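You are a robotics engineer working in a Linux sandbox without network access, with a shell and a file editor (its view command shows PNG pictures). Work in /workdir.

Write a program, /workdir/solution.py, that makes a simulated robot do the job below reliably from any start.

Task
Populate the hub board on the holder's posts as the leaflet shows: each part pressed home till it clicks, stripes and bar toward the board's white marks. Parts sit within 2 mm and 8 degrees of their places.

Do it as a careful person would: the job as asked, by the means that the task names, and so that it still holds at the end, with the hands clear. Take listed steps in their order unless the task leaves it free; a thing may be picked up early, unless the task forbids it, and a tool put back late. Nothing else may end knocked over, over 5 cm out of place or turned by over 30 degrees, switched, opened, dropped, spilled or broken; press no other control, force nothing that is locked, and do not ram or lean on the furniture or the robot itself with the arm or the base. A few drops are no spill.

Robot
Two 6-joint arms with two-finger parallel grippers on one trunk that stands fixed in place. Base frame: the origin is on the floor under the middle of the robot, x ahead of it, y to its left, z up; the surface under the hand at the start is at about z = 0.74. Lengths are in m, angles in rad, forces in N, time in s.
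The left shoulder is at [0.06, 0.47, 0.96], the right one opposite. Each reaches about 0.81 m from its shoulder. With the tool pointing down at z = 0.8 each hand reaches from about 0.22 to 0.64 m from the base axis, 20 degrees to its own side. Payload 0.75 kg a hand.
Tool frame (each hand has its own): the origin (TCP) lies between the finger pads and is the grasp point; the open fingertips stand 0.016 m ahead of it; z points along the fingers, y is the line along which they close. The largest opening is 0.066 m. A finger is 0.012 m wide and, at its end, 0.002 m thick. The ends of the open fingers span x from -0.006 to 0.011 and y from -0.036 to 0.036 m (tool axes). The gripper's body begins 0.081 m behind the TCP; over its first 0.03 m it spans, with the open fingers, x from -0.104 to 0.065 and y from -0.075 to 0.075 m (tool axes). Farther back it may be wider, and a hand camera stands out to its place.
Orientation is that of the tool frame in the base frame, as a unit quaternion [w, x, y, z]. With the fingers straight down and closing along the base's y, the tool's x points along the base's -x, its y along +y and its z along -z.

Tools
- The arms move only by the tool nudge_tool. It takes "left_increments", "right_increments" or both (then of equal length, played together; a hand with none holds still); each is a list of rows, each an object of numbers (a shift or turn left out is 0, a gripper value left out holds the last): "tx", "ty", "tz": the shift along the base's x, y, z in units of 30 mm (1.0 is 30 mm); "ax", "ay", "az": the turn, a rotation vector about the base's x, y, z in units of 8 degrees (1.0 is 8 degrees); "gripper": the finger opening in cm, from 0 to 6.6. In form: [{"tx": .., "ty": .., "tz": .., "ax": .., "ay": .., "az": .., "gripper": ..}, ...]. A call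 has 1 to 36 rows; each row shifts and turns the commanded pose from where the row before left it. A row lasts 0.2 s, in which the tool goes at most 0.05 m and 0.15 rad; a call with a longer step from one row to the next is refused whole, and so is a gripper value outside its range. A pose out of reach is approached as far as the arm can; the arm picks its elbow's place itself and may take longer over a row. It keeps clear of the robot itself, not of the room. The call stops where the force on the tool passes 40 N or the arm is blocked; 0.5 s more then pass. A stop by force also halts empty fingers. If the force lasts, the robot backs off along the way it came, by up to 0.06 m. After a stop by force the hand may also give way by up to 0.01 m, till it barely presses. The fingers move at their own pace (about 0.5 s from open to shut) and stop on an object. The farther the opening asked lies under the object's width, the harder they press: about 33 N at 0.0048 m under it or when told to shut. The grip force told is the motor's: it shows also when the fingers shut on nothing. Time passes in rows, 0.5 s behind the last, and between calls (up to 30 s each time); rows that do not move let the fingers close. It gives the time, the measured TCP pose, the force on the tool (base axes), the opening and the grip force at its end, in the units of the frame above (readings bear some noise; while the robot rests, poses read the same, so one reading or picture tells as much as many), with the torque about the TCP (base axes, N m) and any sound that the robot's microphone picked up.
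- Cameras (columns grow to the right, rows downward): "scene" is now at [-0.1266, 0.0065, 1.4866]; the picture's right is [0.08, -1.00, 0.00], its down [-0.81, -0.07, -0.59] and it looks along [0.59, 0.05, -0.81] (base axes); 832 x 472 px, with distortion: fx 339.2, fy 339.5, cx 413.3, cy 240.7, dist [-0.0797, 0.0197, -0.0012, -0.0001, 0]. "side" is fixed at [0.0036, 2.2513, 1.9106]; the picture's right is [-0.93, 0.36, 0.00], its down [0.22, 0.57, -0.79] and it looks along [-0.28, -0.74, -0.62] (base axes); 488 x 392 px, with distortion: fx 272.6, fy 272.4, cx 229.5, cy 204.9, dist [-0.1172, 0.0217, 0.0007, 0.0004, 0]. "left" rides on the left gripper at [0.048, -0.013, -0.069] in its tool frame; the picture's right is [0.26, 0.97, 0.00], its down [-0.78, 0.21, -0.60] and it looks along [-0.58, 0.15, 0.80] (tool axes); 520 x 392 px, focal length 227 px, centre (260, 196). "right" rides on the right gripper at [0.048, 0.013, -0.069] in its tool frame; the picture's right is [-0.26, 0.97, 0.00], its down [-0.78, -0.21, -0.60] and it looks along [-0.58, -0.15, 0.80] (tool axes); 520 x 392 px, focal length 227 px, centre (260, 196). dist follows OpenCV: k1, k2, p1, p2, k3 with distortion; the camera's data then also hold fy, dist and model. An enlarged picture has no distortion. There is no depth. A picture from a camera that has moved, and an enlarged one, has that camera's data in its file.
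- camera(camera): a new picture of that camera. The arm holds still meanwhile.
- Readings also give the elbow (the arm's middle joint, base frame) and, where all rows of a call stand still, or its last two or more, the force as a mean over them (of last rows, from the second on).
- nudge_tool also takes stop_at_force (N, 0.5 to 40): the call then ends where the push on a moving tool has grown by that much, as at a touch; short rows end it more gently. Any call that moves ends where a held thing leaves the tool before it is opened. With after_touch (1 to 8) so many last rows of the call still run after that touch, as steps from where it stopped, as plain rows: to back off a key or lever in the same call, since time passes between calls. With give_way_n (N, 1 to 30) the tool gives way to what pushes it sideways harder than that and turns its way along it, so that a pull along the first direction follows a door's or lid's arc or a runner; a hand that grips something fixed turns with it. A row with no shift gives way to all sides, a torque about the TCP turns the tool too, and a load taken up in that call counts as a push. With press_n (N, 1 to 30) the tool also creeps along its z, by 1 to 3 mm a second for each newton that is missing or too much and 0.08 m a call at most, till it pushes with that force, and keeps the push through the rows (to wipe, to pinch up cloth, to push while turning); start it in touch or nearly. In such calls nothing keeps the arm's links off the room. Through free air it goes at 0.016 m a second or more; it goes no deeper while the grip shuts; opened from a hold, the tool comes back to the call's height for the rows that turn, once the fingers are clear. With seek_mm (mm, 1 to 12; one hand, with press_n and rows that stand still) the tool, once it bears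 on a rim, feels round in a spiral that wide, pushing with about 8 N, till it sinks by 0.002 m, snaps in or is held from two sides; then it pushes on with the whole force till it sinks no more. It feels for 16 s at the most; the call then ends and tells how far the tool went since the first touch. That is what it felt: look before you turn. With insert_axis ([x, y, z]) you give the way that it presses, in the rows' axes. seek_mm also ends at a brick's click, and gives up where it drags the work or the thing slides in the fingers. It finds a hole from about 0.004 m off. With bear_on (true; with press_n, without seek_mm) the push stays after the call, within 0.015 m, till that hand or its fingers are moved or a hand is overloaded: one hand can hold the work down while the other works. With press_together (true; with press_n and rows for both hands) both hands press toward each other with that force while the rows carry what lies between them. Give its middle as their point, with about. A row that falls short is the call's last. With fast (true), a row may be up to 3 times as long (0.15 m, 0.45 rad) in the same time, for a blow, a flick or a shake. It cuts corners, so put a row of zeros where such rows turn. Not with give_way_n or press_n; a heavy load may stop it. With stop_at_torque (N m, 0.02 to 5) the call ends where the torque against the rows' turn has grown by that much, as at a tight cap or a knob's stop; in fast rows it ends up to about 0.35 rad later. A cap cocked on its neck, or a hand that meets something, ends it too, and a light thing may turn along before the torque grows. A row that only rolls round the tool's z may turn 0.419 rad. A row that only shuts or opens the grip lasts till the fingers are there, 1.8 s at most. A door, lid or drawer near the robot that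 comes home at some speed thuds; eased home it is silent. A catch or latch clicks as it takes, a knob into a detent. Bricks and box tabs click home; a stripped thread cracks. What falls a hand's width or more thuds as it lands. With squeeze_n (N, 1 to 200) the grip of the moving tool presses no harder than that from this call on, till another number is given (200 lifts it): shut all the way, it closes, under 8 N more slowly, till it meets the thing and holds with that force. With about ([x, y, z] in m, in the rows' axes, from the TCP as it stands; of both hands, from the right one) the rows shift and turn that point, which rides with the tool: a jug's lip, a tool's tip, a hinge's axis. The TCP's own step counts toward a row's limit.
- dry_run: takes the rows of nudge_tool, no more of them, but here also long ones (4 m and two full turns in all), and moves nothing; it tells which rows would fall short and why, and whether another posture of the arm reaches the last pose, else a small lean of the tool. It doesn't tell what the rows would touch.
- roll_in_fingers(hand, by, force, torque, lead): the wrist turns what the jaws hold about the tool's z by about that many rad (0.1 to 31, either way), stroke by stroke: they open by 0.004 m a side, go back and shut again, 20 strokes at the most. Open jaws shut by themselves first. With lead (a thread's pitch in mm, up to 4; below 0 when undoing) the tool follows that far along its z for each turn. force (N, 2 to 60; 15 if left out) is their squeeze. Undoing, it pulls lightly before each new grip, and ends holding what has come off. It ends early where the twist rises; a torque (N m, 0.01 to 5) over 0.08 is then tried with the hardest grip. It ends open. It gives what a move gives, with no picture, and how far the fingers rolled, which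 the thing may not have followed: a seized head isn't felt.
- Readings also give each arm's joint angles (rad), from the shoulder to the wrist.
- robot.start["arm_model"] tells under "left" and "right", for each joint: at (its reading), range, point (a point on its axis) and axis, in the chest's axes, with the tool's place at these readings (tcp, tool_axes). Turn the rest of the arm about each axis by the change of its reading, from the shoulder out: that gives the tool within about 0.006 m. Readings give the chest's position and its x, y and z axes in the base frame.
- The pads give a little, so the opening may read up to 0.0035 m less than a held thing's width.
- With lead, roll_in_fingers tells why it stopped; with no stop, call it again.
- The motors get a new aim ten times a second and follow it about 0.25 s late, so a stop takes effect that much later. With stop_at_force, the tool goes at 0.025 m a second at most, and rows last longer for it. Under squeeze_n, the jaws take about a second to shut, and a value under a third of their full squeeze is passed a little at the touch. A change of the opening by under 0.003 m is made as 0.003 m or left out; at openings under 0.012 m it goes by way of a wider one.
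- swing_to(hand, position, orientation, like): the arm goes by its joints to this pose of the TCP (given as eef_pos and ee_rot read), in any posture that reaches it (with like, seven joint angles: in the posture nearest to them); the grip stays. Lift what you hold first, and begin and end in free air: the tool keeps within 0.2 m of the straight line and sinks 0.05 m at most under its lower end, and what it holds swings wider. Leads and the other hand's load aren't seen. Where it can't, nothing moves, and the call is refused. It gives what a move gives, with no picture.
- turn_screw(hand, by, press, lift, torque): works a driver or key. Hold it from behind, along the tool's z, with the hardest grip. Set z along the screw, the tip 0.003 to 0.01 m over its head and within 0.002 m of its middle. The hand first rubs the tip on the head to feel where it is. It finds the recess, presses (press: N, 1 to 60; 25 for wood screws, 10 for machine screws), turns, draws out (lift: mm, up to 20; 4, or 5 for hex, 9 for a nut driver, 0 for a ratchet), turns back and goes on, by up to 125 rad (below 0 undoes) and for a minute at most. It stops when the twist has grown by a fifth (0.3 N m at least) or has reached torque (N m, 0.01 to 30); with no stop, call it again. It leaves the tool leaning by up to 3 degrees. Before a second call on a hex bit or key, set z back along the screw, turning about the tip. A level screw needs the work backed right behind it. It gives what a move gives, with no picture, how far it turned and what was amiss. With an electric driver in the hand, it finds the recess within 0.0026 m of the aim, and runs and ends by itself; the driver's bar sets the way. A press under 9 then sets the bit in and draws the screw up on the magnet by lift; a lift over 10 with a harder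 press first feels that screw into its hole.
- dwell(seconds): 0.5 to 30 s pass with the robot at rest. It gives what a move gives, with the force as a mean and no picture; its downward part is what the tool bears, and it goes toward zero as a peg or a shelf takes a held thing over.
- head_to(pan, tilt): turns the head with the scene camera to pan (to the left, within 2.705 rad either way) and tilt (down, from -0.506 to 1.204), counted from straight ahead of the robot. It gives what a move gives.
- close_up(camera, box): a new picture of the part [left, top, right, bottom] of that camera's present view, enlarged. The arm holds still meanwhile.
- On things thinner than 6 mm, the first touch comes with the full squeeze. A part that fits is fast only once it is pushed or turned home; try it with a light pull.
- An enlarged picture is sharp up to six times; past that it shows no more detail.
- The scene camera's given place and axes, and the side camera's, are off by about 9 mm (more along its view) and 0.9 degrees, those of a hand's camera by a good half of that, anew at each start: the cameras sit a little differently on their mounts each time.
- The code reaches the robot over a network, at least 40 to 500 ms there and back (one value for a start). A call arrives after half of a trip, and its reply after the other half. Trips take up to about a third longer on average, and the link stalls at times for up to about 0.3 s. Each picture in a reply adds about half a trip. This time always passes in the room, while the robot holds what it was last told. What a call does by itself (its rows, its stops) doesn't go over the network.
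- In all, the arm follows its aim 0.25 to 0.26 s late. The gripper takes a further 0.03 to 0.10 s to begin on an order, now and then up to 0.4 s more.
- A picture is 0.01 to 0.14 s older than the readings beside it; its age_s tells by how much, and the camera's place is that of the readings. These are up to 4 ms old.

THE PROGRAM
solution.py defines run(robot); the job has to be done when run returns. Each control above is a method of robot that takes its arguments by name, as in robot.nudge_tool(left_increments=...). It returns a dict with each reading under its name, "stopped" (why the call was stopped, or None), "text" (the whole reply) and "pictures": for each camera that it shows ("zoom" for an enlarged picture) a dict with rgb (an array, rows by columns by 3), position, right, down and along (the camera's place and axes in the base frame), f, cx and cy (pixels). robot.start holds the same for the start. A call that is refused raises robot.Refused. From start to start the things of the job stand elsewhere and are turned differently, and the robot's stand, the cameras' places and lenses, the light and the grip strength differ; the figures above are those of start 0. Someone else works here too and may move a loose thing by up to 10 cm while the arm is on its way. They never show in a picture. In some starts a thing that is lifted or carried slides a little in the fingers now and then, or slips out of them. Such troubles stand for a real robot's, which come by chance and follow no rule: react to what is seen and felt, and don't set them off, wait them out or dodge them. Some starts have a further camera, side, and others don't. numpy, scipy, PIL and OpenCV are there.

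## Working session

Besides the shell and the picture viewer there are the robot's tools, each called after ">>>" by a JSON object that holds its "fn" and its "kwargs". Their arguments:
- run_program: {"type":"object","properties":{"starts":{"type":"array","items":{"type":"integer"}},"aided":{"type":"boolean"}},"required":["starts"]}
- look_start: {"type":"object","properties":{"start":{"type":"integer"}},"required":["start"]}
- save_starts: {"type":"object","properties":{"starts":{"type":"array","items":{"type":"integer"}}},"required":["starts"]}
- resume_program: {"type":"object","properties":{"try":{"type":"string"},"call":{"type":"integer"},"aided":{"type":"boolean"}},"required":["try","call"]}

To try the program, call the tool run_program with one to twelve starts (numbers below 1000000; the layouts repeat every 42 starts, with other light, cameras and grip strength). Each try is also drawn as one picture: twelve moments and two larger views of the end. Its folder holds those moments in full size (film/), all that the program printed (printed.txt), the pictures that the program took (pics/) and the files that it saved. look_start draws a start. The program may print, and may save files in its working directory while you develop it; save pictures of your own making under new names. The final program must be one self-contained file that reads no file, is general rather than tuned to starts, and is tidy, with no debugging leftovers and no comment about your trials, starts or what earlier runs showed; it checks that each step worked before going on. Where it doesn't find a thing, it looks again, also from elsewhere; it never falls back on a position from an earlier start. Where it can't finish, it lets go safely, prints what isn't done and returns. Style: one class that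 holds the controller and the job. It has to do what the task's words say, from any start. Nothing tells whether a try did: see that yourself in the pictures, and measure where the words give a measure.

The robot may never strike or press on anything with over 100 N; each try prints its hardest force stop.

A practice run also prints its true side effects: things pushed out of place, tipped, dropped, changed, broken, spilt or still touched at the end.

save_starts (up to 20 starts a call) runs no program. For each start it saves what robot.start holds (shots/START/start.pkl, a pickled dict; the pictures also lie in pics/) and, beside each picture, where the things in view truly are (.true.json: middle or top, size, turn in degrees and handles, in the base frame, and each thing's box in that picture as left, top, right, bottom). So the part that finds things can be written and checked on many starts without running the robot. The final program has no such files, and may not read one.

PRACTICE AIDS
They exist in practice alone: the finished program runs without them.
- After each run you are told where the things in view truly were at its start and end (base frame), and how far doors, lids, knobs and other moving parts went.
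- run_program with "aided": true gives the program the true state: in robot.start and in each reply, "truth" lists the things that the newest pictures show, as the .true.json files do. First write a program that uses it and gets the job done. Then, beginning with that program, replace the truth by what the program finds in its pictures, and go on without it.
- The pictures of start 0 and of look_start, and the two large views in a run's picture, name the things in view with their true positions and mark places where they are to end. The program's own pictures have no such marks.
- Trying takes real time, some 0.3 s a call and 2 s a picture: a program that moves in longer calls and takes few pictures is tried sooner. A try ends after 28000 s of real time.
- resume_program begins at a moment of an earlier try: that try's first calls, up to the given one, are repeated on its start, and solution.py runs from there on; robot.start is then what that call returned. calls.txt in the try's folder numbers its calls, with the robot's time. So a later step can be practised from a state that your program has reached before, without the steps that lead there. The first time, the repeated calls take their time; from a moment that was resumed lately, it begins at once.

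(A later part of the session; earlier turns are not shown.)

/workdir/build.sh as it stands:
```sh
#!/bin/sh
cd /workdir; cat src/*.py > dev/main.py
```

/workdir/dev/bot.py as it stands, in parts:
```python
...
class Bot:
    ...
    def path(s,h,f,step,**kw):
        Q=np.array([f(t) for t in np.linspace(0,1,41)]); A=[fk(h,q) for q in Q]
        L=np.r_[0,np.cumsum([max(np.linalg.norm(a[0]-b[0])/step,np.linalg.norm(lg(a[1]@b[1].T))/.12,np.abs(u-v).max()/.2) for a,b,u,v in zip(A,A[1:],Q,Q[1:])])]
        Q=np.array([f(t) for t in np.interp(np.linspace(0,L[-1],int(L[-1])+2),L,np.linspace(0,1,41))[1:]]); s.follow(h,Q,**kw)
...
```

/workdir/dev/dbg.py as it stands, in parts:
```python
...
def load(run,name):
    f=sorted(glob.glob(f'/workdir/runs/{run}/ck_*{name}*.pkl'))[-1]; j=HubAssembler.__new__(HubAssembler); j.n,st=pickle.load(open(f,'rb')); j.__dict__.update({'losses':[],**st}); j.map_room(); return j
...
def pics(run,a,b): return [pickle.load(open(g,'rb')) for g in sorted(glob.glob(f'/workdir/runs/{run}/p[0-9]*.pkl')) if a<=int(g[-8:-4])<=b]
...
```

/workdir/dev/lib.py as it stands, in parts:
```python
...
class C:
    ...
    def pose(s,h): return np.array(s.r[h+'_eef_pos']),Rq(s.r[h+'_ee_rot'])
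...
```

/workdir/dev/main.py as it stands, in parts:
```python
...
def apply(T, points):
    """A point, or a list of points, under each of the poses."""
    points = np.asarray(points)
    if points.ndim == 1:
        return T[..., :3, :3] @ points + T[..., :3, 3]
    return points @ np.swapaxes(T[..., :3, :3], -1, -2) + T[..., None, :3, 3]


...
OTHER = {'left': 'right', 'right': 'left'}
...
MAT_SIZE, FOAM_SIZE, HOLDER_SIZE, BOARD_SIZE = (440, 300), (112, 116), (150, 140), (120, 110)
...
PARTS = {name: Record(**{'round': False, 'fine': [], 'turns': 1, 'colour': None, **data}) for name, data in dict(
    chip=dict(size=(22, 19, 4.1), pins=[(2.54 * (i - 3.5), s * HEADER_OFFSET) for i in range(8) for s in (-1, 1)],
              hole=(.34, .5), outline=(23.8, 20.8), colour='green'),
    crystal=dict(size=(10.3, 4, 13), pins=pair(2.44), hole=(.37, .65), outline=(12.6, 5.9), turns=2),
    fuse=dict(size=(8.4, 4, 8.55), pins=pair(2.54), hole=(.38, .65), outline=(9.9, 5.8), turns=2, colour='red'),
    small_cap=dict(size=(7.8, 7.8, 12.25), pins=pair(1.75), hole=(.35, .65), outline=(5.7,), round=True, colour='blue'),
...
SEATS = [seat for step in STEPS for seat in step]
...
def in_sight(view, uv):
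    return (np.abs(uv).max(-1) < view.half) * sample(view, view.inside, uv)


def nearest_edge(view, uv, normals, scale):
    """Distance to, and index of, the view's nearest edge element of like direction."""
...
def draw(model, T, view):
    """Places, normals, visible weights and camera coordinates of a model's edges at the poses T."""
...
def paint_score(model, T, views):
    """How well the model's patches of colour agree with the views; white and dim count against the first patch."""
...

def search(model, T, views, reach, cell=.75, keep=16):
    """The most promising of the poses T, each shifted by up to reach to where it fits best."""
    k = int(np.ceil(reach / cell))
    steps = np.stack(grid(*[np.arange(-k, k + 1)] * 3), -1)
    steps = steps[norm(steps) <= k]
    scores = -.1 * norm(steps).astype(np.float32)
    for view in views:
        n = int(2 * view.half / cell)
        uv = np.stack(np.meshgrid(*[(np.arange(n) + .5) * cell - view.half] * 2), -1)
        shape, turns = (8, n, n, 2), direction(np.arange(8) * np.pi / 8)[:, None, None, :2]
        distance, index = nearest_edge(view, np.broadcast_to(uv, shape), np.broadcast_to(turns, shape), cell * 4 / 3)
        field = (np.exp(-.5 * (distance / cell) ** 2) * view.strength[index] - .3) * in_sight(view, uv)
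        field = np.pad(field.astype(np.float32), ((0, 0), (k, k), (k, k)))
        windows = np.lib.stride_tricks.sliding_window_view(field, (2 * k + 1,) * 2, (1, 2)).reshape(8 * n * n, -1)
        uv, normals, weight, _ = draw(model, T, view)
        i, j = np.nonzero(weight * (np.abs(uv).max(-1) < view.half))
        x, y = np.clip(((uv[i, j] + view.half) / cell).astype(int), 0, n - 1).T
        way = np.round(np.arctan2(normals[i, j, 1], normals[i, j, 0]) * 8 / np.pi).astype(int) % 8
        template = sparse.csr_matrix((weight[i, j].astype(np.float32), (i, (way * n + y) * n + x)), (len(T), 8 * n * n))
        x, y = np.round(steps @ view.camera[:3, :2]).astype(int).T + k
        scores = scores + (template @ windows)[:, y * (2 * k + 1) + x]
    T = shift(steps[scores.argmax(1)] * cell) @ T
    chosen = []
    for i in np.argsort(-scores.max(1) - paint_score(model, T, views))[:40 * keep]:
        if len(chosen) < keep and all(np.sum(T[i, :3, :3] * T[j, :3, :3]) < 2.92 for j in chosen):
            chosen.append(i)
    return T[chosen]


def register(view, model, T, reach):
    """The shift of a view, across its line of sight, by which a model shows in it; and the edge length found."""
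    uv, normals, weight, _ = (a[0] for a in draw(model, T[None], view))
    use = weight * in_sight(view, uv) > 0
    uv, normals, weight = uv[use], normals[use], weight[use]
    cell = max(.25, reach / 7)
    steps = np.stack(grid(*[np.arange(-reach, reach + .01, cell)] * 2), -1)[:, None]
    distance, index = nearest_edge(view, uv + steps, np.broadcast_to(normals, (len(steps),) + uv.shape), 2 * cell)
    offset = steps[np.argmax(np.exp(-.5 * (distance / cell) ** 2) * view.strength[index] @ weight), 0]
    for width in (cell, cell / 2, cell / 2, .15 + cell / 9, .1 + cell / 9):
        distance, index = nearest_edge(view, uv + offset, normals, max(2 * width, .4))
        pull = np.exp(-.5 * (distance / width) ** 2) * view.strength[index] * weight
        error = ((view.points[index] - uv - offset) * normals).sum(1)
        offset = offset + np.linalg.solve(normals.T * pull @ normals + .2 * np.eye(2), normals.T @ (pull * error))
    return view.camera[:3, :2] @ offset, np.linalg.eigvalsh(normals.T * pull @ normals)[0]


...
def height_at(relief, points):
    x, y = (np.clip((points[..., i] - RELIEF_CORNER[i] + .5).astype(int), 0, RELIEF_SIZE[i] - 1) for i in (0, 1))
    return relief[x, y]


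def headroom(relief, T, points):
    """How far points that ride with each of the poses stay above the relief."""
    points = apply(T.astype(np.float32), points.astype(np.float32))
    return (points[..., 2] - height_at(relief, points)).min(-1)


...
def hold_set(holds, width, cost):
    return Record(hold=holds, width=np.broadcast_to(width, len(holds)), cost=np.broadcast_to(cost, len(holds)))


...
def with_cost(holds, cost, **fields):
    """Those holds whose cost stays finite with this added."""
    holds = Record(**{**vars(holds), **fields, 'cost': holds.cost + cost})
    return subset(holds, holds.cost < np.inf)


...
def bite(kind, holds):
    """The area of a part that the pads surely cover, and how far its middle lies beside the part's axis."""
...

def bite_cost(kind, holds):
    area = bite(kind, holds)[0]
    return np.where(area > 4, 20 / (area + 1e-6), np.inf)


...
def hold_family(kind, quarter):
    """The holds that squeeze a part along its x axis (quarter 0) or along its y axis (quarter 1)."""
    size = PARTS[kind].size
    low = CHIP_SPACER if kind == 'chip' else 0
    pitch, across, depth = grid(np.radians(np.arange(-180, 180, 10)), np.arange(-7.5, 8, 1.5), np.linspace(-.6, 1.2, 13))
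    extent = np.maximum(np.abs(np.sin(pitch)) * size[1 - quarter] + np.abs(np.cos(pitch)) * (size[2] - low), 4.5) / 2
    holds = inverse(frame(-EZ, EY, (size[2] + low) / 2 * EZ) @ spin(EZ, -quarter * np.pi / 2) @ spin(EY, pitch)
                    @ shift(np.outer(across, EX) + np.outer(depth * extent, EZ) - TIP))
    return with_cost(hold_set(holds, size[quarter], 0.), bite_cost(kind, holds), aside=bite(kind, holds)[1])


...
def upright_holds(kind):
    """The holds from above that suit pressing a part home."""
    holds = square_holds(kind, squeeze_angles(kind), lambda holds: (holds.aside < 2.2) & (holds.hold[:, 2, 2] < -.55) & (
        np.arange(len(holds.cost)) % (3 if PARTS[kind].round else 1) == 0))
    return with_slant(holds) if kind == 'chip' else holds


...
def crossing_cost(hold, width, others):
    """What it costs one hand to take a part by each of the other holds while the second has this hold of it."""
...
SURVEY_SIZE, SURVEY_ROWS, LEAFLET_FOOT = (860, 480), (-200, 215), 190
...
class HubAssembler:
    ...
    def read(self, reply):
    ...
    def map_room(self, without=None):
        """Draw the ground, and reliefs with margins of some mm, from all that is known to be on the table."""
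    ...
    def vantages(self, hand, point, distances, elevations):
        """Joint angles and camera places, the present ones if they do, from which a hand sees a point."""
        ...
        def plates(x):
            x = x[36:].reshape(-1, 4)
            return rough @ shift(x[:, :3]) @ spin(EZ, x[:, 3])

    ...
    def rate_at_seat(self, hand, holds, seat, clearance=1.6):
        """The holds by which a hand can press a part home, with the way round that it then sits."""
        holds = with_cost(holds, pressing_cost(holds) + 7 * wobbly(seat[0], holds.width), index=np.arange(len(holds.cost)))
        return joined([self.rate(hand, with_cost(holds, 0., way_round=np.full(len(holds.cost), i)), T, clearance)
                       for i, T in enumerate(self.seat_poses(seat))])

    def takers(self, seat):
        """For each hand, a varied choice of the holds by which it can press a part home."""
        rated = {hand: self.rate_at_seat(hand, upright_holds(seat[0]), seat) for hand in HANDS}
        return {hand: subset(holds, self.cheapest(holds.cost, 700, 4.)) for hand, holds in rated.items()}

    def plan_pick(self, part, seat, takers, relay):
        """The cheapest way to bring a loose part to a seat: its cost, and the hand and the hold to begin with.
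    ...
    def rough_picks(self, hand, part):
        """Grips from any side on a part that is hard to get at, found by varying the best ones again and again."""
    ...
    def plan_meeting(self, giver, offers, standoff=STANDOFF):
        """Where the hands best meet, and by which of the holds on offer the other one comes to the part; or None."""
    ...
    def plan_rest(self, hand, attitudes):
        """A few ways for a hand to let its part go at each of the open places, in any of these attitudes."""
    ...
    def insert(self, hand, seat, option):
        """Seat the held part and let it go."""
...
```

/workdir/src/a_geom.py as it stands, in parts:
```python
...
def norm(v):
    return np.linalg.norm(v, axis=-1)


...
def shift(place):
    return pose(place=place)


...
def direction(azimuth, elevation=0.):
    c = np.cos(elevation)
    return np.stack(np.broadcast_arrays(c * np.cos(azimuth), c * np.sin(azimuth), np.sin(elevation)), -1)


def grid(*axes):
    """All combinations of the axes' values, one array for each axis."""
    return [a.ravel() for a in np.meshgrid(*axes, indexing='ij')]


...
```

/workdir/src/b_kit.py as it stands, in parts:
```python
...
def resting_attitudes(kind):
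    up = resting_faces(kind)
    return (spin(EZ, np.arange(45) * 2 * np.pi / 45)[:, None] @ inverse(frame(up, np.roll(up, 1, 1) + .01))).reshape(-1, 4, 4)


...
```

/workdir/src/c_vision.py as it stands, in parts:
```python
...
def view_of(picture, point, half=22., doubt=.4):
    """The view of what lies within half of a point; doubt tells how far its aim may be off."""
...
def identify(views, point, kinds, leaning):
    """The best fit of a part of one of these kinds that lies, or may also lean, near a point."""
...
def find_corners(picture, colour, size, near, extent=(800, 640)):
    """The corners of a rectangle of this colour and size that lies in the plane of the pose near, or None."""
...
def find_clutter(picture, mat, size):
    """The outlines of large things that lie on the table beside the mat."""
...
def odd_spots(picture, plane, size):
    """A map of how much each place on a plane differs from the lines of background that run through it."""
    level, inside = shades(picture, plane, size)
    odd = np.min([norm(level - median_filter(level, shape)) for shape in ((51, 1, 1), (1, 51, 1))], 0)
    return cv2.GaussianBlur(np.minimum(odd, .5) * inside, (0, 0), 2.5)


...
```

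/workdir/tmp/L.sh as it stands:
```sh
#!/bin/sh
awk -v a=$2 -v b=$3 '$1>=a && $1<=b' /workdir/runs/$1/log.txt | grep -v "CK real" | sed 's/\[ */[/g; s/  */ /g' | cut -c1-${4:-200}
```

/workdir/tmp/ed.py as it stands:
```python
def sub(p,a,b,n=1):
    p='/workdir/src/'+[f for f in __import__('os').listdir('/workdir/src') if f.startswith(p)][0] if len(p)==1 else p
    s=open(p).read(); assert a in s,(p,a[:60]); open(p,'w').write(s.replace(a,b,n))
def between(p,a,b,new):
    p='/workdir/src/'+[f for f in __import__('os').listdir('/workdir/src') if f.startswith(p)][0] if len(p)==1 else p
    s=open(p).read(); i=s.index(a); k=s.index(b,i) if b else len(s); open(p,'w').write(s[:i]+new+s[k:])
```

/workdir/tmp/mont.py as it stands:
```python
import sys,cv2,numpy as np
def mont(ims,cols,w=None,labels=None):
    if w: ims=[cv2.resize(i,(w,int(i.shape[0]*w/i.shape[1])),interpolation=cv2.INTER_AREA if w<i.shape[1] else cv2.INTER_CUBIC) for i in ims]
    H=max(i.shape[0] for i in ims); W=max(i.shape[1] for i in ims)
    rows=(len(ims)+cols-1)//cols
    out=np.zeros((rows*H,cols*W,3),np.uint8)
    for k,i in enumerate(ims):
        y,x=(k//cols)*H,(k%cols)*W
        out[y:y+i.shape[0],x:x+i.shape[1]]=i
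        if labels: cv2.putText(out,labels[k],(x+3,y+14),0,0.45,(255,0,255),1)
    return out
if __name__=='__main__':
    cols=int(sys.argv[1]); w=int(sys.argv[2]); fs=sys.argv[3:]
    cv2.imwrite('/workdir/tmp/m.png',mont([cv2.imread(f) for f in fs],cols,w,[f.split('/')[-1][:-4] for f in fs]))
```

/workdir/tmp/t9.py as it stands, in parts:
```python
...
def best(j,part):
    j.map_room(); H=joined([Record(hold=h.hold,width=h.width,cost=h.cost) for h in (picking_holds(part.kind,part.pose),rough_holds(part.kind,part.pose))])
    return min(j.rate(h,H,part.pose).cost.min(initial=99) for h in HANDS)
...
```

>>> {"fn": "run_program", "kwargs": {"starts": [249,244], "aided": true}}

```text
start 249: the program ran to its end; ended at 3295 s after 1335 calls; force stops 0; side effects: none; picture: runs/050_start249/film.png
truly, at the start (base frame, m): large hub board middle [0.516, 0.145, 0.769], turned -90.0 degrees; upright usb socket middle [0.352, -0.091, 0.753], turned 93.0 degrees; small capacitor middle [0.445, 0.162, 0.754], turned -36.0 degrees; box fuse middle [0.347, 0.019, 0.752], turned 93.0 degrees; square usb socket middle [0.299, 0.069, 0.755], turned -134.0 degrees; box fuse middle [0.384, 0.008, 0.752], turned 169.0 degrees; small capacitor middle [0.613, 0.162, 0.744], turned -52.0 degrees; large capacitor middle [0.343, -0.065, 0.756], turned -8.0 degrees; upright usb socket middle [0.435, 0.09, 0.753], turned 174.0 degrees; tall crystal middle [0.257, 0.022, 0.742], turned -102.0 degrees; small capacitor middle [0.301, -0.077, 0.754], turned 17.0 degrees; upright usb socket middle [0.486, -0.146, 0.753], turned -12.0 degrees; box fuse middle [0.349, -0.239, 0.742], turned 34.0 degrees; power jack middle [0.34, -0.014, 0.755], turned 49.0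 degrees; chip module middle [0.26, -0.128, 0.746], turned 82.0 degrees; small capacitor middle [0.46, -0.279, 0.744], turned -44.0 degrees
truly, at the end (base frame, m): large hub board middle [0.47, -0.003, 0.772], turned -90.0 degrees; upright usb socket middle [0.427, -0.045, 0.774], turned -89.0 degrees; small capacitor middle [0.465, -0.017, 0.773], turned -90.0 degrees; box fuse middle [0.447, 0.011, 0.772], turned 89.0 degrees; square usb socket middle [0.511, 0.033, 0.775], turned -91.0 degrees; box fuse middle [0.446, -0.017, 0.772], turned -91.0 degrees; small capacitor middle [0.465, -0.045, 0.773], turned -91.0 degrees; large capacitor middle [0.487, 0.027, 0.777], turned -90.0 degrees; upright usb socket middle [0.428, 0.039, 0.774], turned -91.0 degrees; tall crystal middle [0.486, -0.003, 0.774], turned 88.0 degrees; small capacitor middle [0.466, 0.039, 0.773], turned -91.0 degrees; upright usb socket middle [0.428, 0.011, 0.774], turned -90.0 degrees; box fuse middle [0.447, 0.039, 0.772], turned -91.0 degrees; power jack middle [0.51, -0.041, 0.774], turned -90.0 degrees; chip module middle [0.51, -0.004, 0.778], turned -91.0 degrees; small capacitor middle [0.466, 0.011, 0.773], turned -90.0 degrees
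filled 18

start 244: the program ran to its end; ended at 4070 s after 1761 calls; force stops 0; side effects: none; picture: runs/050_start244/film.png
truly, at the start (base frame, m): large hub board middle [0.566, 0.245, 0.769], turned -90.0 degrees; upright usb socket middle [0.343, 0.278, 0.753], turned 13.0 degrees; small capacitor middle [0.42, 0.121, 0.754], turned 35.0 degrees; box fuse middle [0.488, 0.259, 0.752], turned -66.0 degrees; square usb socket middle [0.679, 0.299, 0.745], turned 86.0 degrees; box fuse middle [0.471, 0.339, 0.742], turned 179.0 degrees; small capacitor middle [0.393, 0.092, 0.754], turned -43.0 degrees; large capacitor middle [0.631, 0.057, 0.756], turned 164.0 degrees; upright usb socket middle [0.419, 0.18, 0.753], turned -86.0 degrees; tall crystal middle [0.347, 0.118, 0.752], turned 108.0 degrees; small capacitor middle [0.417, 0.333, 0.744], turned 12.0 degrees; upright usb socket middle [0.379, -0.028, 0.753], turned -93.0 degrees; box fuse middle [0.52, -0.094, 0.752], turned 134.0 degrees; power jack middle [0.39, 0.173, 0.755], turned 138.0 degrees; chip module middle [0.357, -0.062, 0.756], turned -29.0 degrees; small capacitor middle [0.411, -0.1, 0.763], turned 62.0 degrees
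truly, at the end (base frame, m): large hub board middle [0.524, 0.094, 0.772], turned -89.0 degrees; upright usb socket middle [0.481, 0.108, 0.774], turned -89.0 degrees; small capacitor middle [0.519, 0.136, 0.773], turned -90.0 degrees; box fuse middle [0.5, 0.108, 0.772], turned -90.0 degrees; square usb socket middle [0.564, 0.132, 0.775], turned -90.0 degrees; box fuse middle [0.501, 0.052, 0.772], turned -89.0 degrees; small capacitor middle [0.52, 0.08, 0.773], turned -90.0 degrees; large capacitor middle [0.54, 0.124, 0.777], turned -90.0 degrees; upright usb socket middle [0.481, 0.136, 0.774], turned -90.0 degrees; tall crystal middle [0.54, 0.094, 0.774], turned 90.0 degrees; small capacitor middle [0.519, 0.108, 0.773], turned -90.0 degrees; upright usb socket middle [0.482, 0.08, 0.774], turned -89.0 degrees; box fuse middle [0.5, 0.136, 0.772], turned -88.0 degrees; power jack middle [0.565, 0.058, 0.774], turned -89.0 degrees; chip module middle [0.564, 0.095, 0.778], turned -89.0 degrees; small capacitor middle [0.52, 0.052, 0.773], turned -90.0 degrees
filled 18
```

```bash
cd /workdir; for r in runs/050_*; do echo "== $r $(grep 'CK real' $r/log.txt | tail -1)"; grep -h "PEAK" $r/log.txt | sed 's/\(.\{60\}\).*PEAK/\1 PEAK/'; grep -h "TROUBLE" $r/log.txt | cut -c1-150; cat $r/fault.txt; done
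```

```text
== runs/050_start244 1761 t4070 CK real 3502 
0 t0 STAGE calibrate PEAK 126 now 126
35 t90 fingers left [-0.36 -0.2  -0.13] [ 0.  0. -0.] [np.fl PEAK 167 now 161
71 t181 examine [419. 120. 754.] small_cap [421.6 119.5 753. PEAK 397 now 179
74 t188 examine [391.  87. 754.] small_cap [394.5  90.5 753. PEAK 405 now 181
91 t228 examine [338. 267. 754.] usb [345.5 277.7 753.1] [ 0 PEAK 411 now 196
514 t1236 examine [365.  14. 752.] fuse [363.3  12.9 752. ]  PEAK 419 now 238
805 t1898 examine [365.  14. 758.] small_cap [355.5   8.2 75 PEAK 435 now 211
831 t1967 examine [533. 273. 754.] None large_cap:16/0.24 la PEAK 580 now 253
289 t710 TROUBLE the board is not where it was 
674 t1580 TROUBLE a fuse is not where it was 
== runs/050_start249 1335 t3295 CK real 2872 
0 t0 STAGE calibrate PEAK 126 now 126
37 t104 fingers left [-0.13 -0.2  -0.01] [ 0.01  0.   -0.01] PEAK 167 now 161
72 t208 examine [382.   9. 754.] fuse [383.3   8.3 752. ] [  PEAK 395 now 179
75 t216 examine [347.  20. 754.] fuse [347.1  19.3 752. ] [  PEAK 408 now 185
105 t290 examine [ 453. -247.  744.] usb [ 462.  -238.   743 PEAK 415 now 199
118 t326 examine [ 615. -180.  744.] None large_cap:18/0.34  PEAK 570 now 178
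252 t691 TROUBLE a chip cannot be handed over as it is held 
438 t1109 TROUBLE the right fingers missed 
```

```bash
cd /workdir && cat > tmp/e50.py <<'EOF'
import sys; sys.path.insert(0,'tmp')
from ed import *
between('c','def search(model, T, views','def register(','''def fit_maps(model, T, view, cell, k):
    """For each pose, how well a model fits a view when it is shifted across it by up to k cells each way."""
    n, templates = int(2 * view.half / cell), []
    uv = np.stack(np.meshgrid(*[(np.arange(n) + .5) * cell - view.half] * 2), -1)
    shape, turns = (8, n, n, 2), direction(np.arange(8) * np.pi / 8)[:, None, None, :2]
    distance, index = nearest_edge(view, np.broadcast_to(uv, shape), np.broadcast_to(turns, shape), cell * 4 / 3)
    field = (np.exp(-.5 * (distance / cell) ** 2) * view.strength[index] - .3) * in_sight(view, uv)
    field = np.pad(field.astype(np.float32), ((0, 0), (k, k), (k, k)))
    for batch in batches(T):
        uv, normals, weight, _ = draw(model, T[batch], view)
        i, j = np.nonzero(weight * (np.abs(uv).max(-1) < view.half))
        x, y = np.clip(((uv[i, j] + view.half) / cell).astype(int), 0, n - 1).T
        way = np.round(np.arctan2(normals[i, j, 1], normals[i, j, 0]) * 8 / np.pi).astype(int) % 8
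        templates.append(sparse.csr_matrix((weight[i, j].astype(np.float32), (i, (way * n + y) * n + x)), (len(uv), 8 * n * n)))
    template, windows = sparse.vstack(templates), np.lib.stride_tricks.sliding_window_view(field, (2 * k + 1,) * 2, (1, 2))
    return np.stack([template @ windows[..., row, :].reshape(8 * n * n, -1) for row in range(2 * k + 1)], 1)


def search(model, T, views, reach, cell=.75, keep=16):
    """The most promising of the poses T, each shifted by up to reach to where it fits best."""
    k = int(np.ceil(reach / cell))
    steps = np.stack(grid(*[np.arange(-k, k + 1)] * 3), -1)
    steps = steps[norm(steps) <= k]
    maps = [(fit_maps(model, T, view, cell, k), *np.round(steps @ view.camera[:3, :2]).astype(int).T + k) for view in views]
    T, merit, chosen = T.copy(), np.zeros(len(T)), []
    for batch in batches(T):
        scores = sum(fits[batch, y, x] for fits, x, y in maps) - .1 * norm(steps).astype(np.float32)
        T[batch] = shift(steps[scores.argmax(1)] * cell) @ T[batch]
        merit[batch] = scores.max(1) + paint_score(model, T[batch], views)
    for i in np.argsort(-merit)[:40 * keep]:
        if len(chosen) < keep and all(np.sum(T[i, :3, :3] * T[j, :3, :3]) < 2.92 for j in chosen):
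            chosen.append(i)
    return T[chosen]


''')
s=open(path('a')).read(); i=s.index('def grid(*axes):'); print(s[i:i+400])
EOF
cp dev/main.py dev/main_old.py; python3 tmp/e50.py; sed -n 70,77p src/a_geom.py; sed -n 236,284p src/a_geom.py
```

```text
def grid(*axes):
    """All combinations of the axes' values, one array for each axis."""
    return [a.ravel() for a in np.meshgrid(*axes, indexing='ij')]


# ---------------------------------------------------------------- the arms

HANDS = ('left', 'right')
OTHER = {'left': 'right', 'right': 'left'}
SIDE = {'left': 1, 'right': -1}
SHOULDER = {h: np.array([60., 470. * SIDE[h], 960.]) for h in HA
def apply(T, points):
    """A point, or a list of points, under each of the poses."""
    points = np.asarray(points)
    if points.ndim == 1:
        return T[..., :3, :3] @ points + T[..., :3, 3]
    return points @ np.swapaxes(T[..., :3, :3], -1, -2) + T[..., None, :3, 3]



def placed(T, solids):
    return [(normals @ T[:3, :3].T, offsets + normals @ T[:3, :3].T @ T[:3, 3]) for normals, offsets in solids]


def distance_to(solids, points):
    """A lower bound of each point's distance from the solids, below zero inside."""
    return np.min([(points @ normals.T - offsets).max(-1) for normals, offsets in solids], 0)


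@lru_cache(None)
def finger_skin(gap, travel):
    """Points on the edges of both fingers, swept from gap to gap + travel."""
    ends = [finger_point(side, gap + travel * outward, across, outward, 0.) for side in (-1, 1)
            for across, outward in product(np.linspace(0, 1, 7), np.linspace(0, 1, 4)) if across % 1 * (outward % 1) == 0]
    backs = np.array([1.3, 2.6, 4, 5.5, 7.5, 10, 13, 17, 22, 29, 38, 50])
    return np.vstack(ends + [finger_point(side, gap + travel * outward, across, outward, backs)
                             for side, across, outward in product((-1, 1), (0, 1), (0, 1))])


def body_skin(step, boxes=BODY):
    points = []
    for box in np.reshape(boxes, (-1, 3, 2)):
        p = np.stack(grid(*[np.linspace(a, b, int((b - a) / step) + 2) for a, b in box]), -1)
        points.append(p[distance_to(BODY_SOLIDS, p) > -1])
    return np.vstack(points)


BODY_SKIN, FINE_BODY_SKIN = body_skin(30), body_skin(10, BODY[:-1])
OUTLINE = np.vstack([body_skin(999), finger_point(*grid((-1, 1), [66], (0, 1), [1], [0])), [TIP + 22 * EZ]])


def arm_balls(hand, q, first=0):
    """Centres and radii of balls that enclose the hand and the forearm; the first three are the fingers."""
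    tool, _, origins = chain(hand, q)
    fore = origins[..., 3:4, :] + np.linspace(.15, 1, 6)[:, None] * (origins[..., 2:3, :] - origins[..., 3:4, :])
    return np.concatenate([apply(tool, BALLS[first:, :3]), fore], -2), np.r_[BALLS[first:, 3], [50] * 6]


def gap_between(a, b):
    """The least distance between two sets of balls."""
    return (norm(a[0][..., :, None, :] - b[0][..., None, :, :]) - a[1][:, None] - b[1]).min((-2, -1))


def over_platform(hand, q):
    """How far the arm stays above the space that the robot keeps free over its own platform."""
    centres = arm_balls(hand, q)[0]
    return np.maximum(centres[..., 2] - PLATFORM[1], 4 * (centres[..., 0] - PLATFORM[0])).min(-1)
```

```bash
cd /workdir && tmp/L.sh 050_start244 225 330 220; grep -h "INSERT" runs/050_start244/log.txt | cut -c1-110
```

```text
234 t580 settle r 0.9 0.1,1.4,0.9 0.2,-0.6,-0.8 -1.0,-1.8,-1.4 0.8,0.8,2.0 1.6,0.7,1.7 0.0,0.8,1.4 0.4,-2.9,-1.3 0.6,3.1,1.0 -0.5,-0.1,1.4 0.6,0.4,0.6 
235 t582 closed gap 17.7 for 19.0 err [0.33 -0.41 -0.76] [0. -0. -0.] 
237 t584 hold r chip True views 1 share 0.85 len 168 d [0.07 -0.1 -0.74] rot [0.01 -0. -0.01] mid [3.43 -0.07 15.26] gap 17.7 bite [27.59 2.1 ] 
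237 t584 PUT right 
239 t599 settle r 1.5 0.3,0.9,0.8 
246 t612 examine [356. -66. 755.] chip [356.2 -65.1 754.8] [-0. 0. 1.] beside 0.00 chip:97/0.73 chip:89/0.73 
246 t612 SURVEY () 
248 t616 surveyed 18 -> 18 {} 
248 t616 PICK left chip [356. -65. 755.] cost 3.0 own 1.9 tilt 30 hz -0.87 w 22 9.0 bite [11.46 0.08] 
250 t622 last fit 0.75 
255 t632 settle l 1.3 0.7,0.7,1.5 -0.7,-1.3,-1.7 -0.2,-0.7,2.8 -0.2,0.5,-0.5 
258 t639 settle l 0.9 -1.7,1.7,-2.3 0.6,-1.1,0.4 0.3,0.1,0.1 
259 t640 closed gap 20.8 for 22.0 err [1.28 -0.57 -0.2 ] [0. -0. 0.] 
261 t643 hold l chip True views 1 share 0.81 len 147 d [1.38 -0.14 -0.04] rot [0.03 0.05 0.02] mid [-1.46 -0.07 17.57] gap 20.8 bite [8.76 0.06] 
261 t643 INSERT left ('chip', 0, 40) cost 2.2 tilt 28 q3 1.04 travel 9.0 
268 t663 hold l chip True views 2 share 0.72 len 288 d [-0.3 0.19 0.06] rot [-0.01 -0.04 -0.01] mid [-1.77 0.12 17.64] gap 20.8 bite [7.54 0.06] 
268 t663 board d [0.05 0.33 0. ] [0.78 2.5 0.7 ] share 0.75 | tips [0.36 -0.14 5.73] rot [-0.04 -0.02 -0. ] 
271 t671 settle l 1.1 0.4,0.0,2.2 0.3,-1.5,2.0 0.6,0.7,0.1 
272 t673 feel 2.2,-0.1,-2.1/6/6N 
276 t679 hold l chip True views 2 share 0.62 len 257 d [0.12 -0.09 -0.21] rot [-0. 0.01 0. ] mid [-1.65 0.04 17.43] gap 20.8 bite [9.03 0.02] 
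276 t679 board d [-0.03 0.23 0.55] [-0.38 0.2 3.61] share 0.7 | tips [0.52 2.56 -0.95] rot [0.01 -0.01 0. ] 
280 t690 settle l 1.1 -0.7,-0.7,-0.4 -0.3,1.2,-2.5 0.3,-1.0,1.9 -0.1,-0.1,-0.7 
281 t692 feel 1.3,-1.1,-3.1/0/4N 
289 t710 holder [522.2 92.8 753. ] h-91 0.8850946098846199 
289 t710 board d [0.22 -0.21 -0.55] [-0.4 -2.7 -4.48] share 0.34 | tips [-201.14 -155.38 51.72] rot [0.01 -0.87 2.99] 
289 t710 TROUBLE the board is not where it was 
291 t712 hold l chip True views 1 share 0.81 len 142 d [-0.07 0.24 0.85] rot [-0.04 0.05 -0.02] mid [-1.72 0.27 18.28] gap 20.8 bite [4.54 0.12] 
294 t718 hold l chip True views 2 share 0.73 len 274 d [-0.15 -0.14 -0.06] rot [0.04 -0.04 0.03] mid [-1.87 0.13 18.22] gap 20.8 bite [4.41 0.06] 
294 t718 INSERT left ('chip', 0, 40) cost 3.5 tilt 29 q3 1.05 travel 9.0 
302 t751 hold l chip True views 2 share 0.73 len 295 d [0.24 0.01 -0.68] rot [-0.01 -0. -0. ] mid [-1.62 0.14 17.54] gap 20.8 bite [8.49 0.04] 
302 t751 board d [0.32 0.05 0.17] [1.72 2.47 3.1 ] share 0.76 | tips [0.55 -0.34 6.76] rot [-0.01 -0. -0.01] 
303 t754 settle l 1.1 -0.5,-0.1,-0.1 
304 t756 feel -0.4,1.2,-4.2/2/5N 
307 t758 hold l chip True views 2 share 0.69 len 282 d [-0.03 -0.05 0.17] rot [0. 0. 0.] mid [-1.65 0.09 17.71] gap 20.8 bite [7.46 0.02] 
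307 t758 board d [-0.56 -0.42 -0.2 ] [-0.8 0.5 -1.26] share 0.76 | tips [-0.47 -0.23 -4.26] rot [-0. 0.01 0. ] 
311 t764 TEXT heard: snap 
312 t765 press way 2.2 -0.1,0.5,0.3/4N -0.1,0.6,0.1/9N 0.0,0.6,-0.1/13N 0.3,0.4,-1.2/16N 0.1,0.2,-1.3/-2N 
314 t768 inserted True 1 
314 t768 STAGE ('crystal', 0, 16) {} 
314 t768 SURVEY () 
318 t785 surveyed 17 -> 17 {} 
318 t785 PICK left crystal [349. 116. 752.] cost 11.9 own 1.9 tilt 0 hz -0.00 w 10.3 9.0 bite [20.47 0.5 ] 
320 t792 last fit 0.73 
323 t798 settle l 1.3 -1.5,1.0,-1.7 -0.7,0.5,0.1 
330 t816 settle l 0.9 -0.5,-0.1,-1.0 0.9,-0.2,1.8 -1.7,1.7,-0.8 -0.0,0.2,-0.9 1.6,-0.9,2.2 -1.0,0.5,-0.9 0.2,-0.5,-0.4 
261 t643 INSERT left ('chip', 0, 40) cost 2.2 tilt 28 q3 1.04 travel 9.0 
294 t718 INSERT left ('chip', 0, 40) cost 3.5 tilt 29 q3 1.05 travel 9.0 
380 t932 INSERT left ('crystal', 0, 16) cost 2.6 tilt 41 q3 1.15 travel 6.0 
457 t1108 INSERT left ('fuse', 42, -23) cost 2.9 tilt 39 q3 1.26 travel 9.0 
556 t1326 INSERT left ('fuse', 14, -23) cost 4.1 tilt 7 q3 0.78 travel 9.0 
645 t1516 INSERT left ('fuse', -14, -23) cost 2.6 tilt 34 q3 1.48 travel 9.0 
749 t1769 INSERT left ('fuse', -42, -23) cost 1.4 tilt 19 q3 1.28 travel 9.0 
907 t2168 INSERT left ('small_cap', 42, -4) cost 1.7 tilt 30 q3 1.22 travel 9.0 
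994 t2370 INSERT left ('small_cap', 14, -4) cost 1.9 tilt 19 q3 1.07 travel 9.0 
1065 t2527 INSERT left ('small_cap', -14, -4) cost 3.3 tilt 35 q3 1.29 travel 9.0 
1149 t2722 INSERT left ('small_cap', -42, -4) cost 1.7 tilt 19 q3 1.07 travel 9.0 
1217 t2876 INSERT left ('coil', 30, 17) cost 2.0 tilt 39 q3 1.12 travel 9.0 
1272 t2993 INSERT left ('large_cap', -30, 17) cost 0.8 tilt 19 q3 1.14 travel 9.0 
1343 t3145 INSERT left ('jack', 37, 41) cost 1.6 tilt 40 q3 0.98 travel 9.0 
1432 t3340 INSERT left ('host', -37, 41) cost 1.0 tilt 39 q3 1.09 travel 9.0 
1495 t3472 INSERT left ('usb', 42, -42) cost 2.2 tilt 29 q3 1.17 travel 9.0 
1559 t3610 INSERT left ('usb', 14, -42) cost 1.9 tilt 19 q3 1.21 travel 9.0 
1647 t3820 INSERT left ('usb', -14, -42) cost 1.3 tilt 30 q3 1.39 travel 9.0 
1732 t4009 INSERT left ('usb', -42, -42) cost 2.5 tilt 40 q3 1.56 travel 9.0 
```

```bash
cd /workdir && python3 - <<'EOF'
import sys; sys.path.insert(0,'tmp')
from ed import *
sub('a','''    return [a.ravel() for a in np.meshgrid(*axes, indexing='ij')]
''','''    return [a.ravel() for a in np.meshgrid(*axes, indexing='ij')]


def batches(stack, size=256):
    """Slices that cut a long stack into pieces which take little memory to work on."""
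    return [slice(first, first + size) for first in range(0, max(len(stack), 1), size)]
''')
EOF
./build.sh; cat > tmp/m1.py <<'EOF'
import sys; sys.path.insert(0,'dev')
from dbg import *
import main_old, main, tracemalloc
def meas(name,f):
    tracemalloc.start(); t=time.time(); r=f(); p=tracemalloc.get_traced_memory()[1]; tracemalloc.stop(); print('%-28s %5.0f MB %.2f s'%(name,p/2**20,time.time()-t)); return r
run='050_start249'
P=[p for p in pics(run,66,120) if p.hand!='scene']
print([(p.n,p.point.round().tolist()) for p in P][:8])
for a,lean in((0,False),(2,False),(4,True)):
    pt=P[a].point; V=[view_of(p,pt,26,.6) for p in P[a:a+2+lean]]
    for M in(main_old,main):
        r=meas(M.__name__+' identify',lambda:M.identify(V,pt,list(PARTS),lean)); print('   ',r.kind,round(r.score,2),round(r.share,3),r.pose[:3,3])
j=load(run,'mount_board'); j.head=None
for kind in('small_cap','chip','usb'):
    seat=[s for s in SEATS if s[0]==kind][0]
    tk=meas('takers '+kind,lambda:j.takers(seat)); part=[p for p in j.loose if p.kind==kind][0]
    plan=meas('plan_pick',lambda:j.plan_pick(part,seat,tk,10.))
    meas('rough',lambda:j.rough_picks('left',part))
    h=plan.hand; j.arms[h].part=Record(kind=kind,hold=plan.pick.hold,known=True)
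    tak=meas('rate_at_seat',lambda:j.rate_at_seat(OTHER[h],upright_holds(kind),seat))
    off=meas('crossing',lambda:with_cost(tak,crossing_cost(plan.pick.hold,plan.pick.width,tak)))
    meas('meeting',lambda:j.plan_meeting(h,off))
    meas('rest',lambda:j.plan_rest(h,resting_attitudes(kind)))
    meas('rest random',lambda:j.plan_rest(h,pose(Rotation.random(2000).as_matrix())))
    j.arms[h].part=None
meas('vantages',lambda:j.vantages('left',np.array([400,0,760.]),(135,170,210),(.3,.5,.75)))
meas('map',lambda:j.map_room())
S=[p for p in pics(run,0,70) if p.hand=='scene']; print(S[-1].rgb.shape)
meas('odd',lambda:odd_spots(S[-1],j.plates['mat'],SURVEY_SIZE)); meas('corners',lambda:find_corners(S[-1],'mat',MAT_SIZE,j.plates['mat'])); meas('clutter',lambda:find_clutter(S[-1],j.plates['mat'],(1100,440)))
EOF
python3 tmp/m1.py
```

```text
[(67, [272.0, -371.0, 946.0]), (70, [382.0, 9.0, 754.0]), (72, [382.0, 9.0, 754.0]), (73, [347.0, 20.0, 754.0]), (75, [347.0, 20.0, 754.0]), (76, [337.0, -15.0, 754.0]), (78, [337.0, -15.0, 754.0]), (80, [343.0, -65.0, 754.0])]
main_old identify              217 MB 2.30 s
    large_cap 13.36 0.585 [ 276.05 -366.92  938.56]
main identify                   26 MB 2.09 s
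    large_cap 13.36 0.585 [ 276.05 -366.92  938.56]
main_old identify              217 MB 3.11 s
    fuse 38.53 0.67 [382.32   5.58 749.04]
main identify                   26 MB 2.75 s
    fuse 38.53 0.67 [382.32   5.58 749.04]
main_old identify              323 MB 7.99 s
    fuse 44.56 0.749 [344.81  19.1  753.43]
main identify                   39 MB 7.83 s
    fuse 44.56 0.749 [344.81  19.1  753.43]
takers small_cap                19 MB 0.08 s
plan_pick                       45 MB 0.77 s
rough                           45 MB 0.26 s
rate_at_seat                    18 MB 0.03 s
crossing                         9 MB 0.01 s
meeting                         22 MB 0.08 s
rest                             5 MB 0.04 s
rest random                     12 MB 0.06 s
takers chip                     98 MB 0.22 s
plan_pick                       44 MB 0.36 s
rough                           45 MB 0.29 s
rate_at_seat                     3 MB 0.01 s
crossing                         2 MB 0.01 s
meeting                         23 MB 0.08 s
rest                             4 MB 0.02 s
rest random                     12 MB 0.06 s
takers usb                      98 MB 0.20 s
plan_pick                       64 MB 0.71 s
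rough                           44 MB 0.30 s
rate_at_seat                    10 MB 0.02 s
crossing                        10 MB 0.03 s
meeting                         23 MB 0.08 s
rest                             4 MB 0.02 s
rest random                     12 MB 0.07 s
vantages                         2 MB 0.01 s
map                             24 MB 0.03 s
(474, 832, 3)
odd                             19 MB 1.38 s
corners                         33 MB 0.06 s
clutter                         28 MB 0.05 s
```

```bash
cd /workdir && grep -n "bite_cost" src/*.py; python3 - <<'EOF'
import sys; sys.path.insert(0,'tmp')
from ed import *
between('d','def bite_cost(','@lru_cache(None)\ndef hold_family','')
sub('d','''    return with_cost(hold_set(holds, size[quarter], 0.), bite_cost(kind, holds), aside=bite(kind, holds)[1])
''','''    area, aside = np.hstack([bite(kind, holds[batch]) for batch in batches(holds)])
    return with_cost(hold_set(holds, size[quarter], 0.), np.where(area > 4, 20 / (area + 1e-6), np.inf), aside=aside)
''')
sub('d','''    points = apply(T.astype(np.float32), points.astype(np.float32))
    return (points[..., 2] - height_at(relief, points)).min(-1)
''','''    places = (apply(T[batch].astype(np.float32), points.astype(np.float32)) for batch in batches(T))
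    return np.concatenate([(p[..., 2] - height_at(relief, p)).min(-1) for p in places])
''')
EOF
./build.sh; grep -n "headroom(" src/*.py | cut -c1-170; python3 tmp/m1.py | tail -32; cat > tmp/unused.py <<'EOF'
import ast,re,collections,builtins
src=open('/workdir/dev/main.py').read(); t=ast.parse(src)
loads=collections.Counter([n.id for n in ast.walk(t) if isinstance(n,ast.Name) and isinstance(n.ctx,ast.Load)]+[n.attr for n in ast.walk(t) if isinstance(n,ast.Attribute) and isinstance(n.ctx,ast.Load)])
top=set()
for n in t.body:
    if isinstance(n,(ast.FunctionDef,ast.ClassDef)): top.add(n.name)
    if isinstance(n,ast.Assign): top|={m.id for x in n.targets for m in ast.walk(x) if isinstance(m,ast.Name)}
    if isinstance(n,(ast.Import,ast.ImportFrom)): top|={a.asname or a.name for a in n.names}
print('unused top',[x for x in top if not loads[x]])
for f in ast.walk(t):
    if isinstance(f,ast.FunctionDef):
        if not loads[f.name]: print('unused def',f.name)
        L={n.id for n in ast.walk(f) if isinstance(n,ast.Name) and isinstance(n.ctx,ast.Load)}
        S={n.id for n in ast.walk(f) if isinstance(n,ast.Name) and isinstance(n.ctx,ast.Store)}|{a.arg for g in ast.walk(f) if isinstance(g,(ast.FunctionDef,ast.Lambda)) for a in g.args.args+([g.args.vararg] if g.args.vararg else [])+([g.args.kwarg] if g.args.kwarg else [])}|{g.name for g in ast.walk(f) if isinstance(g,(ast.FunctionDef,ast.ExceptHandler))}
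        u=S-L-{'_',f.name,None}
        if u: print(f.name,'unused',u)
        d=L-S-top-set(dir(builtins))
        if d: print(f.name,'free',d)
print('attr never read',{n.attr for n in ast.walk(t) if isinstance(n,ast.Attribute) and isinstance(n.ctx,ast.Store) and not loads[n.attr]})
print('fields never read',{k.arg for n in ast.walk(t) if isinstance(n,ast.Call) and getattr(n.func,'id','') in('Record','with_cost') for k in n.keywords if k.arg and not loads[k.arg]})
print('lines',len(src.split('\n')),collections.Counter(min(len(l)//10*10,150) for l in src.split('\n') if len(l)>=120))
EOF
python3 tmp/unused.py
```

```text
src/d_plan.py:90:def bite_cost(kind, holds):
src/d_plan.py:104:    return with_cost(hold_set(holds, size[quarter], 0.), bite_cost(kind, holds), aside=bite(kind, holds)[1])
src/d_plan.py:31:def headroom(relief, T, points):
src/e_job.py:179:                    and headroom(self.reliefs[12], self.tool(hand, swing[3:-3]), BODY_SKIN).min() > 0):
src/e_job.py:188:        cost[live] += np.where(headroom(self.reliefs[12], tools[live], np.vstack([BODY_SKIN, OUTLINE])) > 8, 0, np.inf)
src/e_job.py:275:                room = headroom(self.reliefs[margin], holds.tool[live], finger_skin(width - 1, opening + 1)) - clearance
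src/e_job.py:279:        room = headroom(self.reliefs[12], holds.tool, BODY_SKIN)
src/e_job.py:330:        keep = keep[(headroom(self.reliefs[12], tools[keep], OUTLINE) > 8) & (self.lowest(hand, q[keep]) > SAFE_HEIGHT - 25)]
src/g_parts.py:144:            holds, room = inverse(tools) @ part.pose, np.tile(headroom(self.reliefs[3], tools, FINE_BODY_SKIN) / 2, (2, 1))
src/g_parts.py:146:                room[0, width == w] = headroom(self.reliefs[0], tools[width == w], finger_skin(w - 1, 7.))
src/g_parts.py:243:            clear = (strain(hand, q) < np.inf) & (headroom(self.reliefs[3], tools, BODY_SKIN) > 0) & (np.abs(q - q[0]).max(1) < 1)
main identify                   39 MB 8.94 s
    fuse 44.56 0.749 [344.81  19.1  753.43]
takers small_cap                10 MB 0.11 s
plan_pick                       45 MB 0.87 s
rough                            9 MB 0.23 s
rate_at_seat                     8 MB 0.03 s
crossing                         9 MB 0.01 s
meeting                          9 MB 0.08 s
rest                             4 MB 0.04 s
rest random                      8 MB 0.08 s
takers chip                      6 MB 0.13 s
plan_pick                       44 MB 0.43 s
rough                           32 MB 0.37 s
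rate_at_seat                     3 MB 0.01 s
crossing                         2 MB 0.01 s
meeting                          9 MB 0.09 s
rest                             4 MB 0.03 s
rest random                      8 MB 0.08 s
takers usb                       7 MB 0.16 s
plan_pick                       51 MB 0.77 s
rough                           31 MB 0.29 s
rate_at_seat                     5 MB 0.03 s
crossing                        10 MB 0.03 s
meeting                          9 MB 0.08 s
rest                             4 MB 0.02 s
rest random                      8 MB 0.07 s
vantages                         2 MB 0.01 s
map                             24 MB 0.03 s
(474, 832, 3)
odd                             19 MB 1.47 s
corners                         33 MB 0.08 s
clutter                         28 MB 0.06 s
unused top ['heading', 'run']
unused def heading
square_holds unused {'holds'}
unused def run
key free {'scale'}
unused def __init__
fresh_views unused {'self'}
plates free {'rough'}
misfit free {'spread', 'names', 'plates', 'sights'}
known free {'self', 'kind'}
postures free {'standoff', 'self'}
attr never read set()
fields never read set()
lines 2530 Counter({120: 57, 130: 8, 140: 2})
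```

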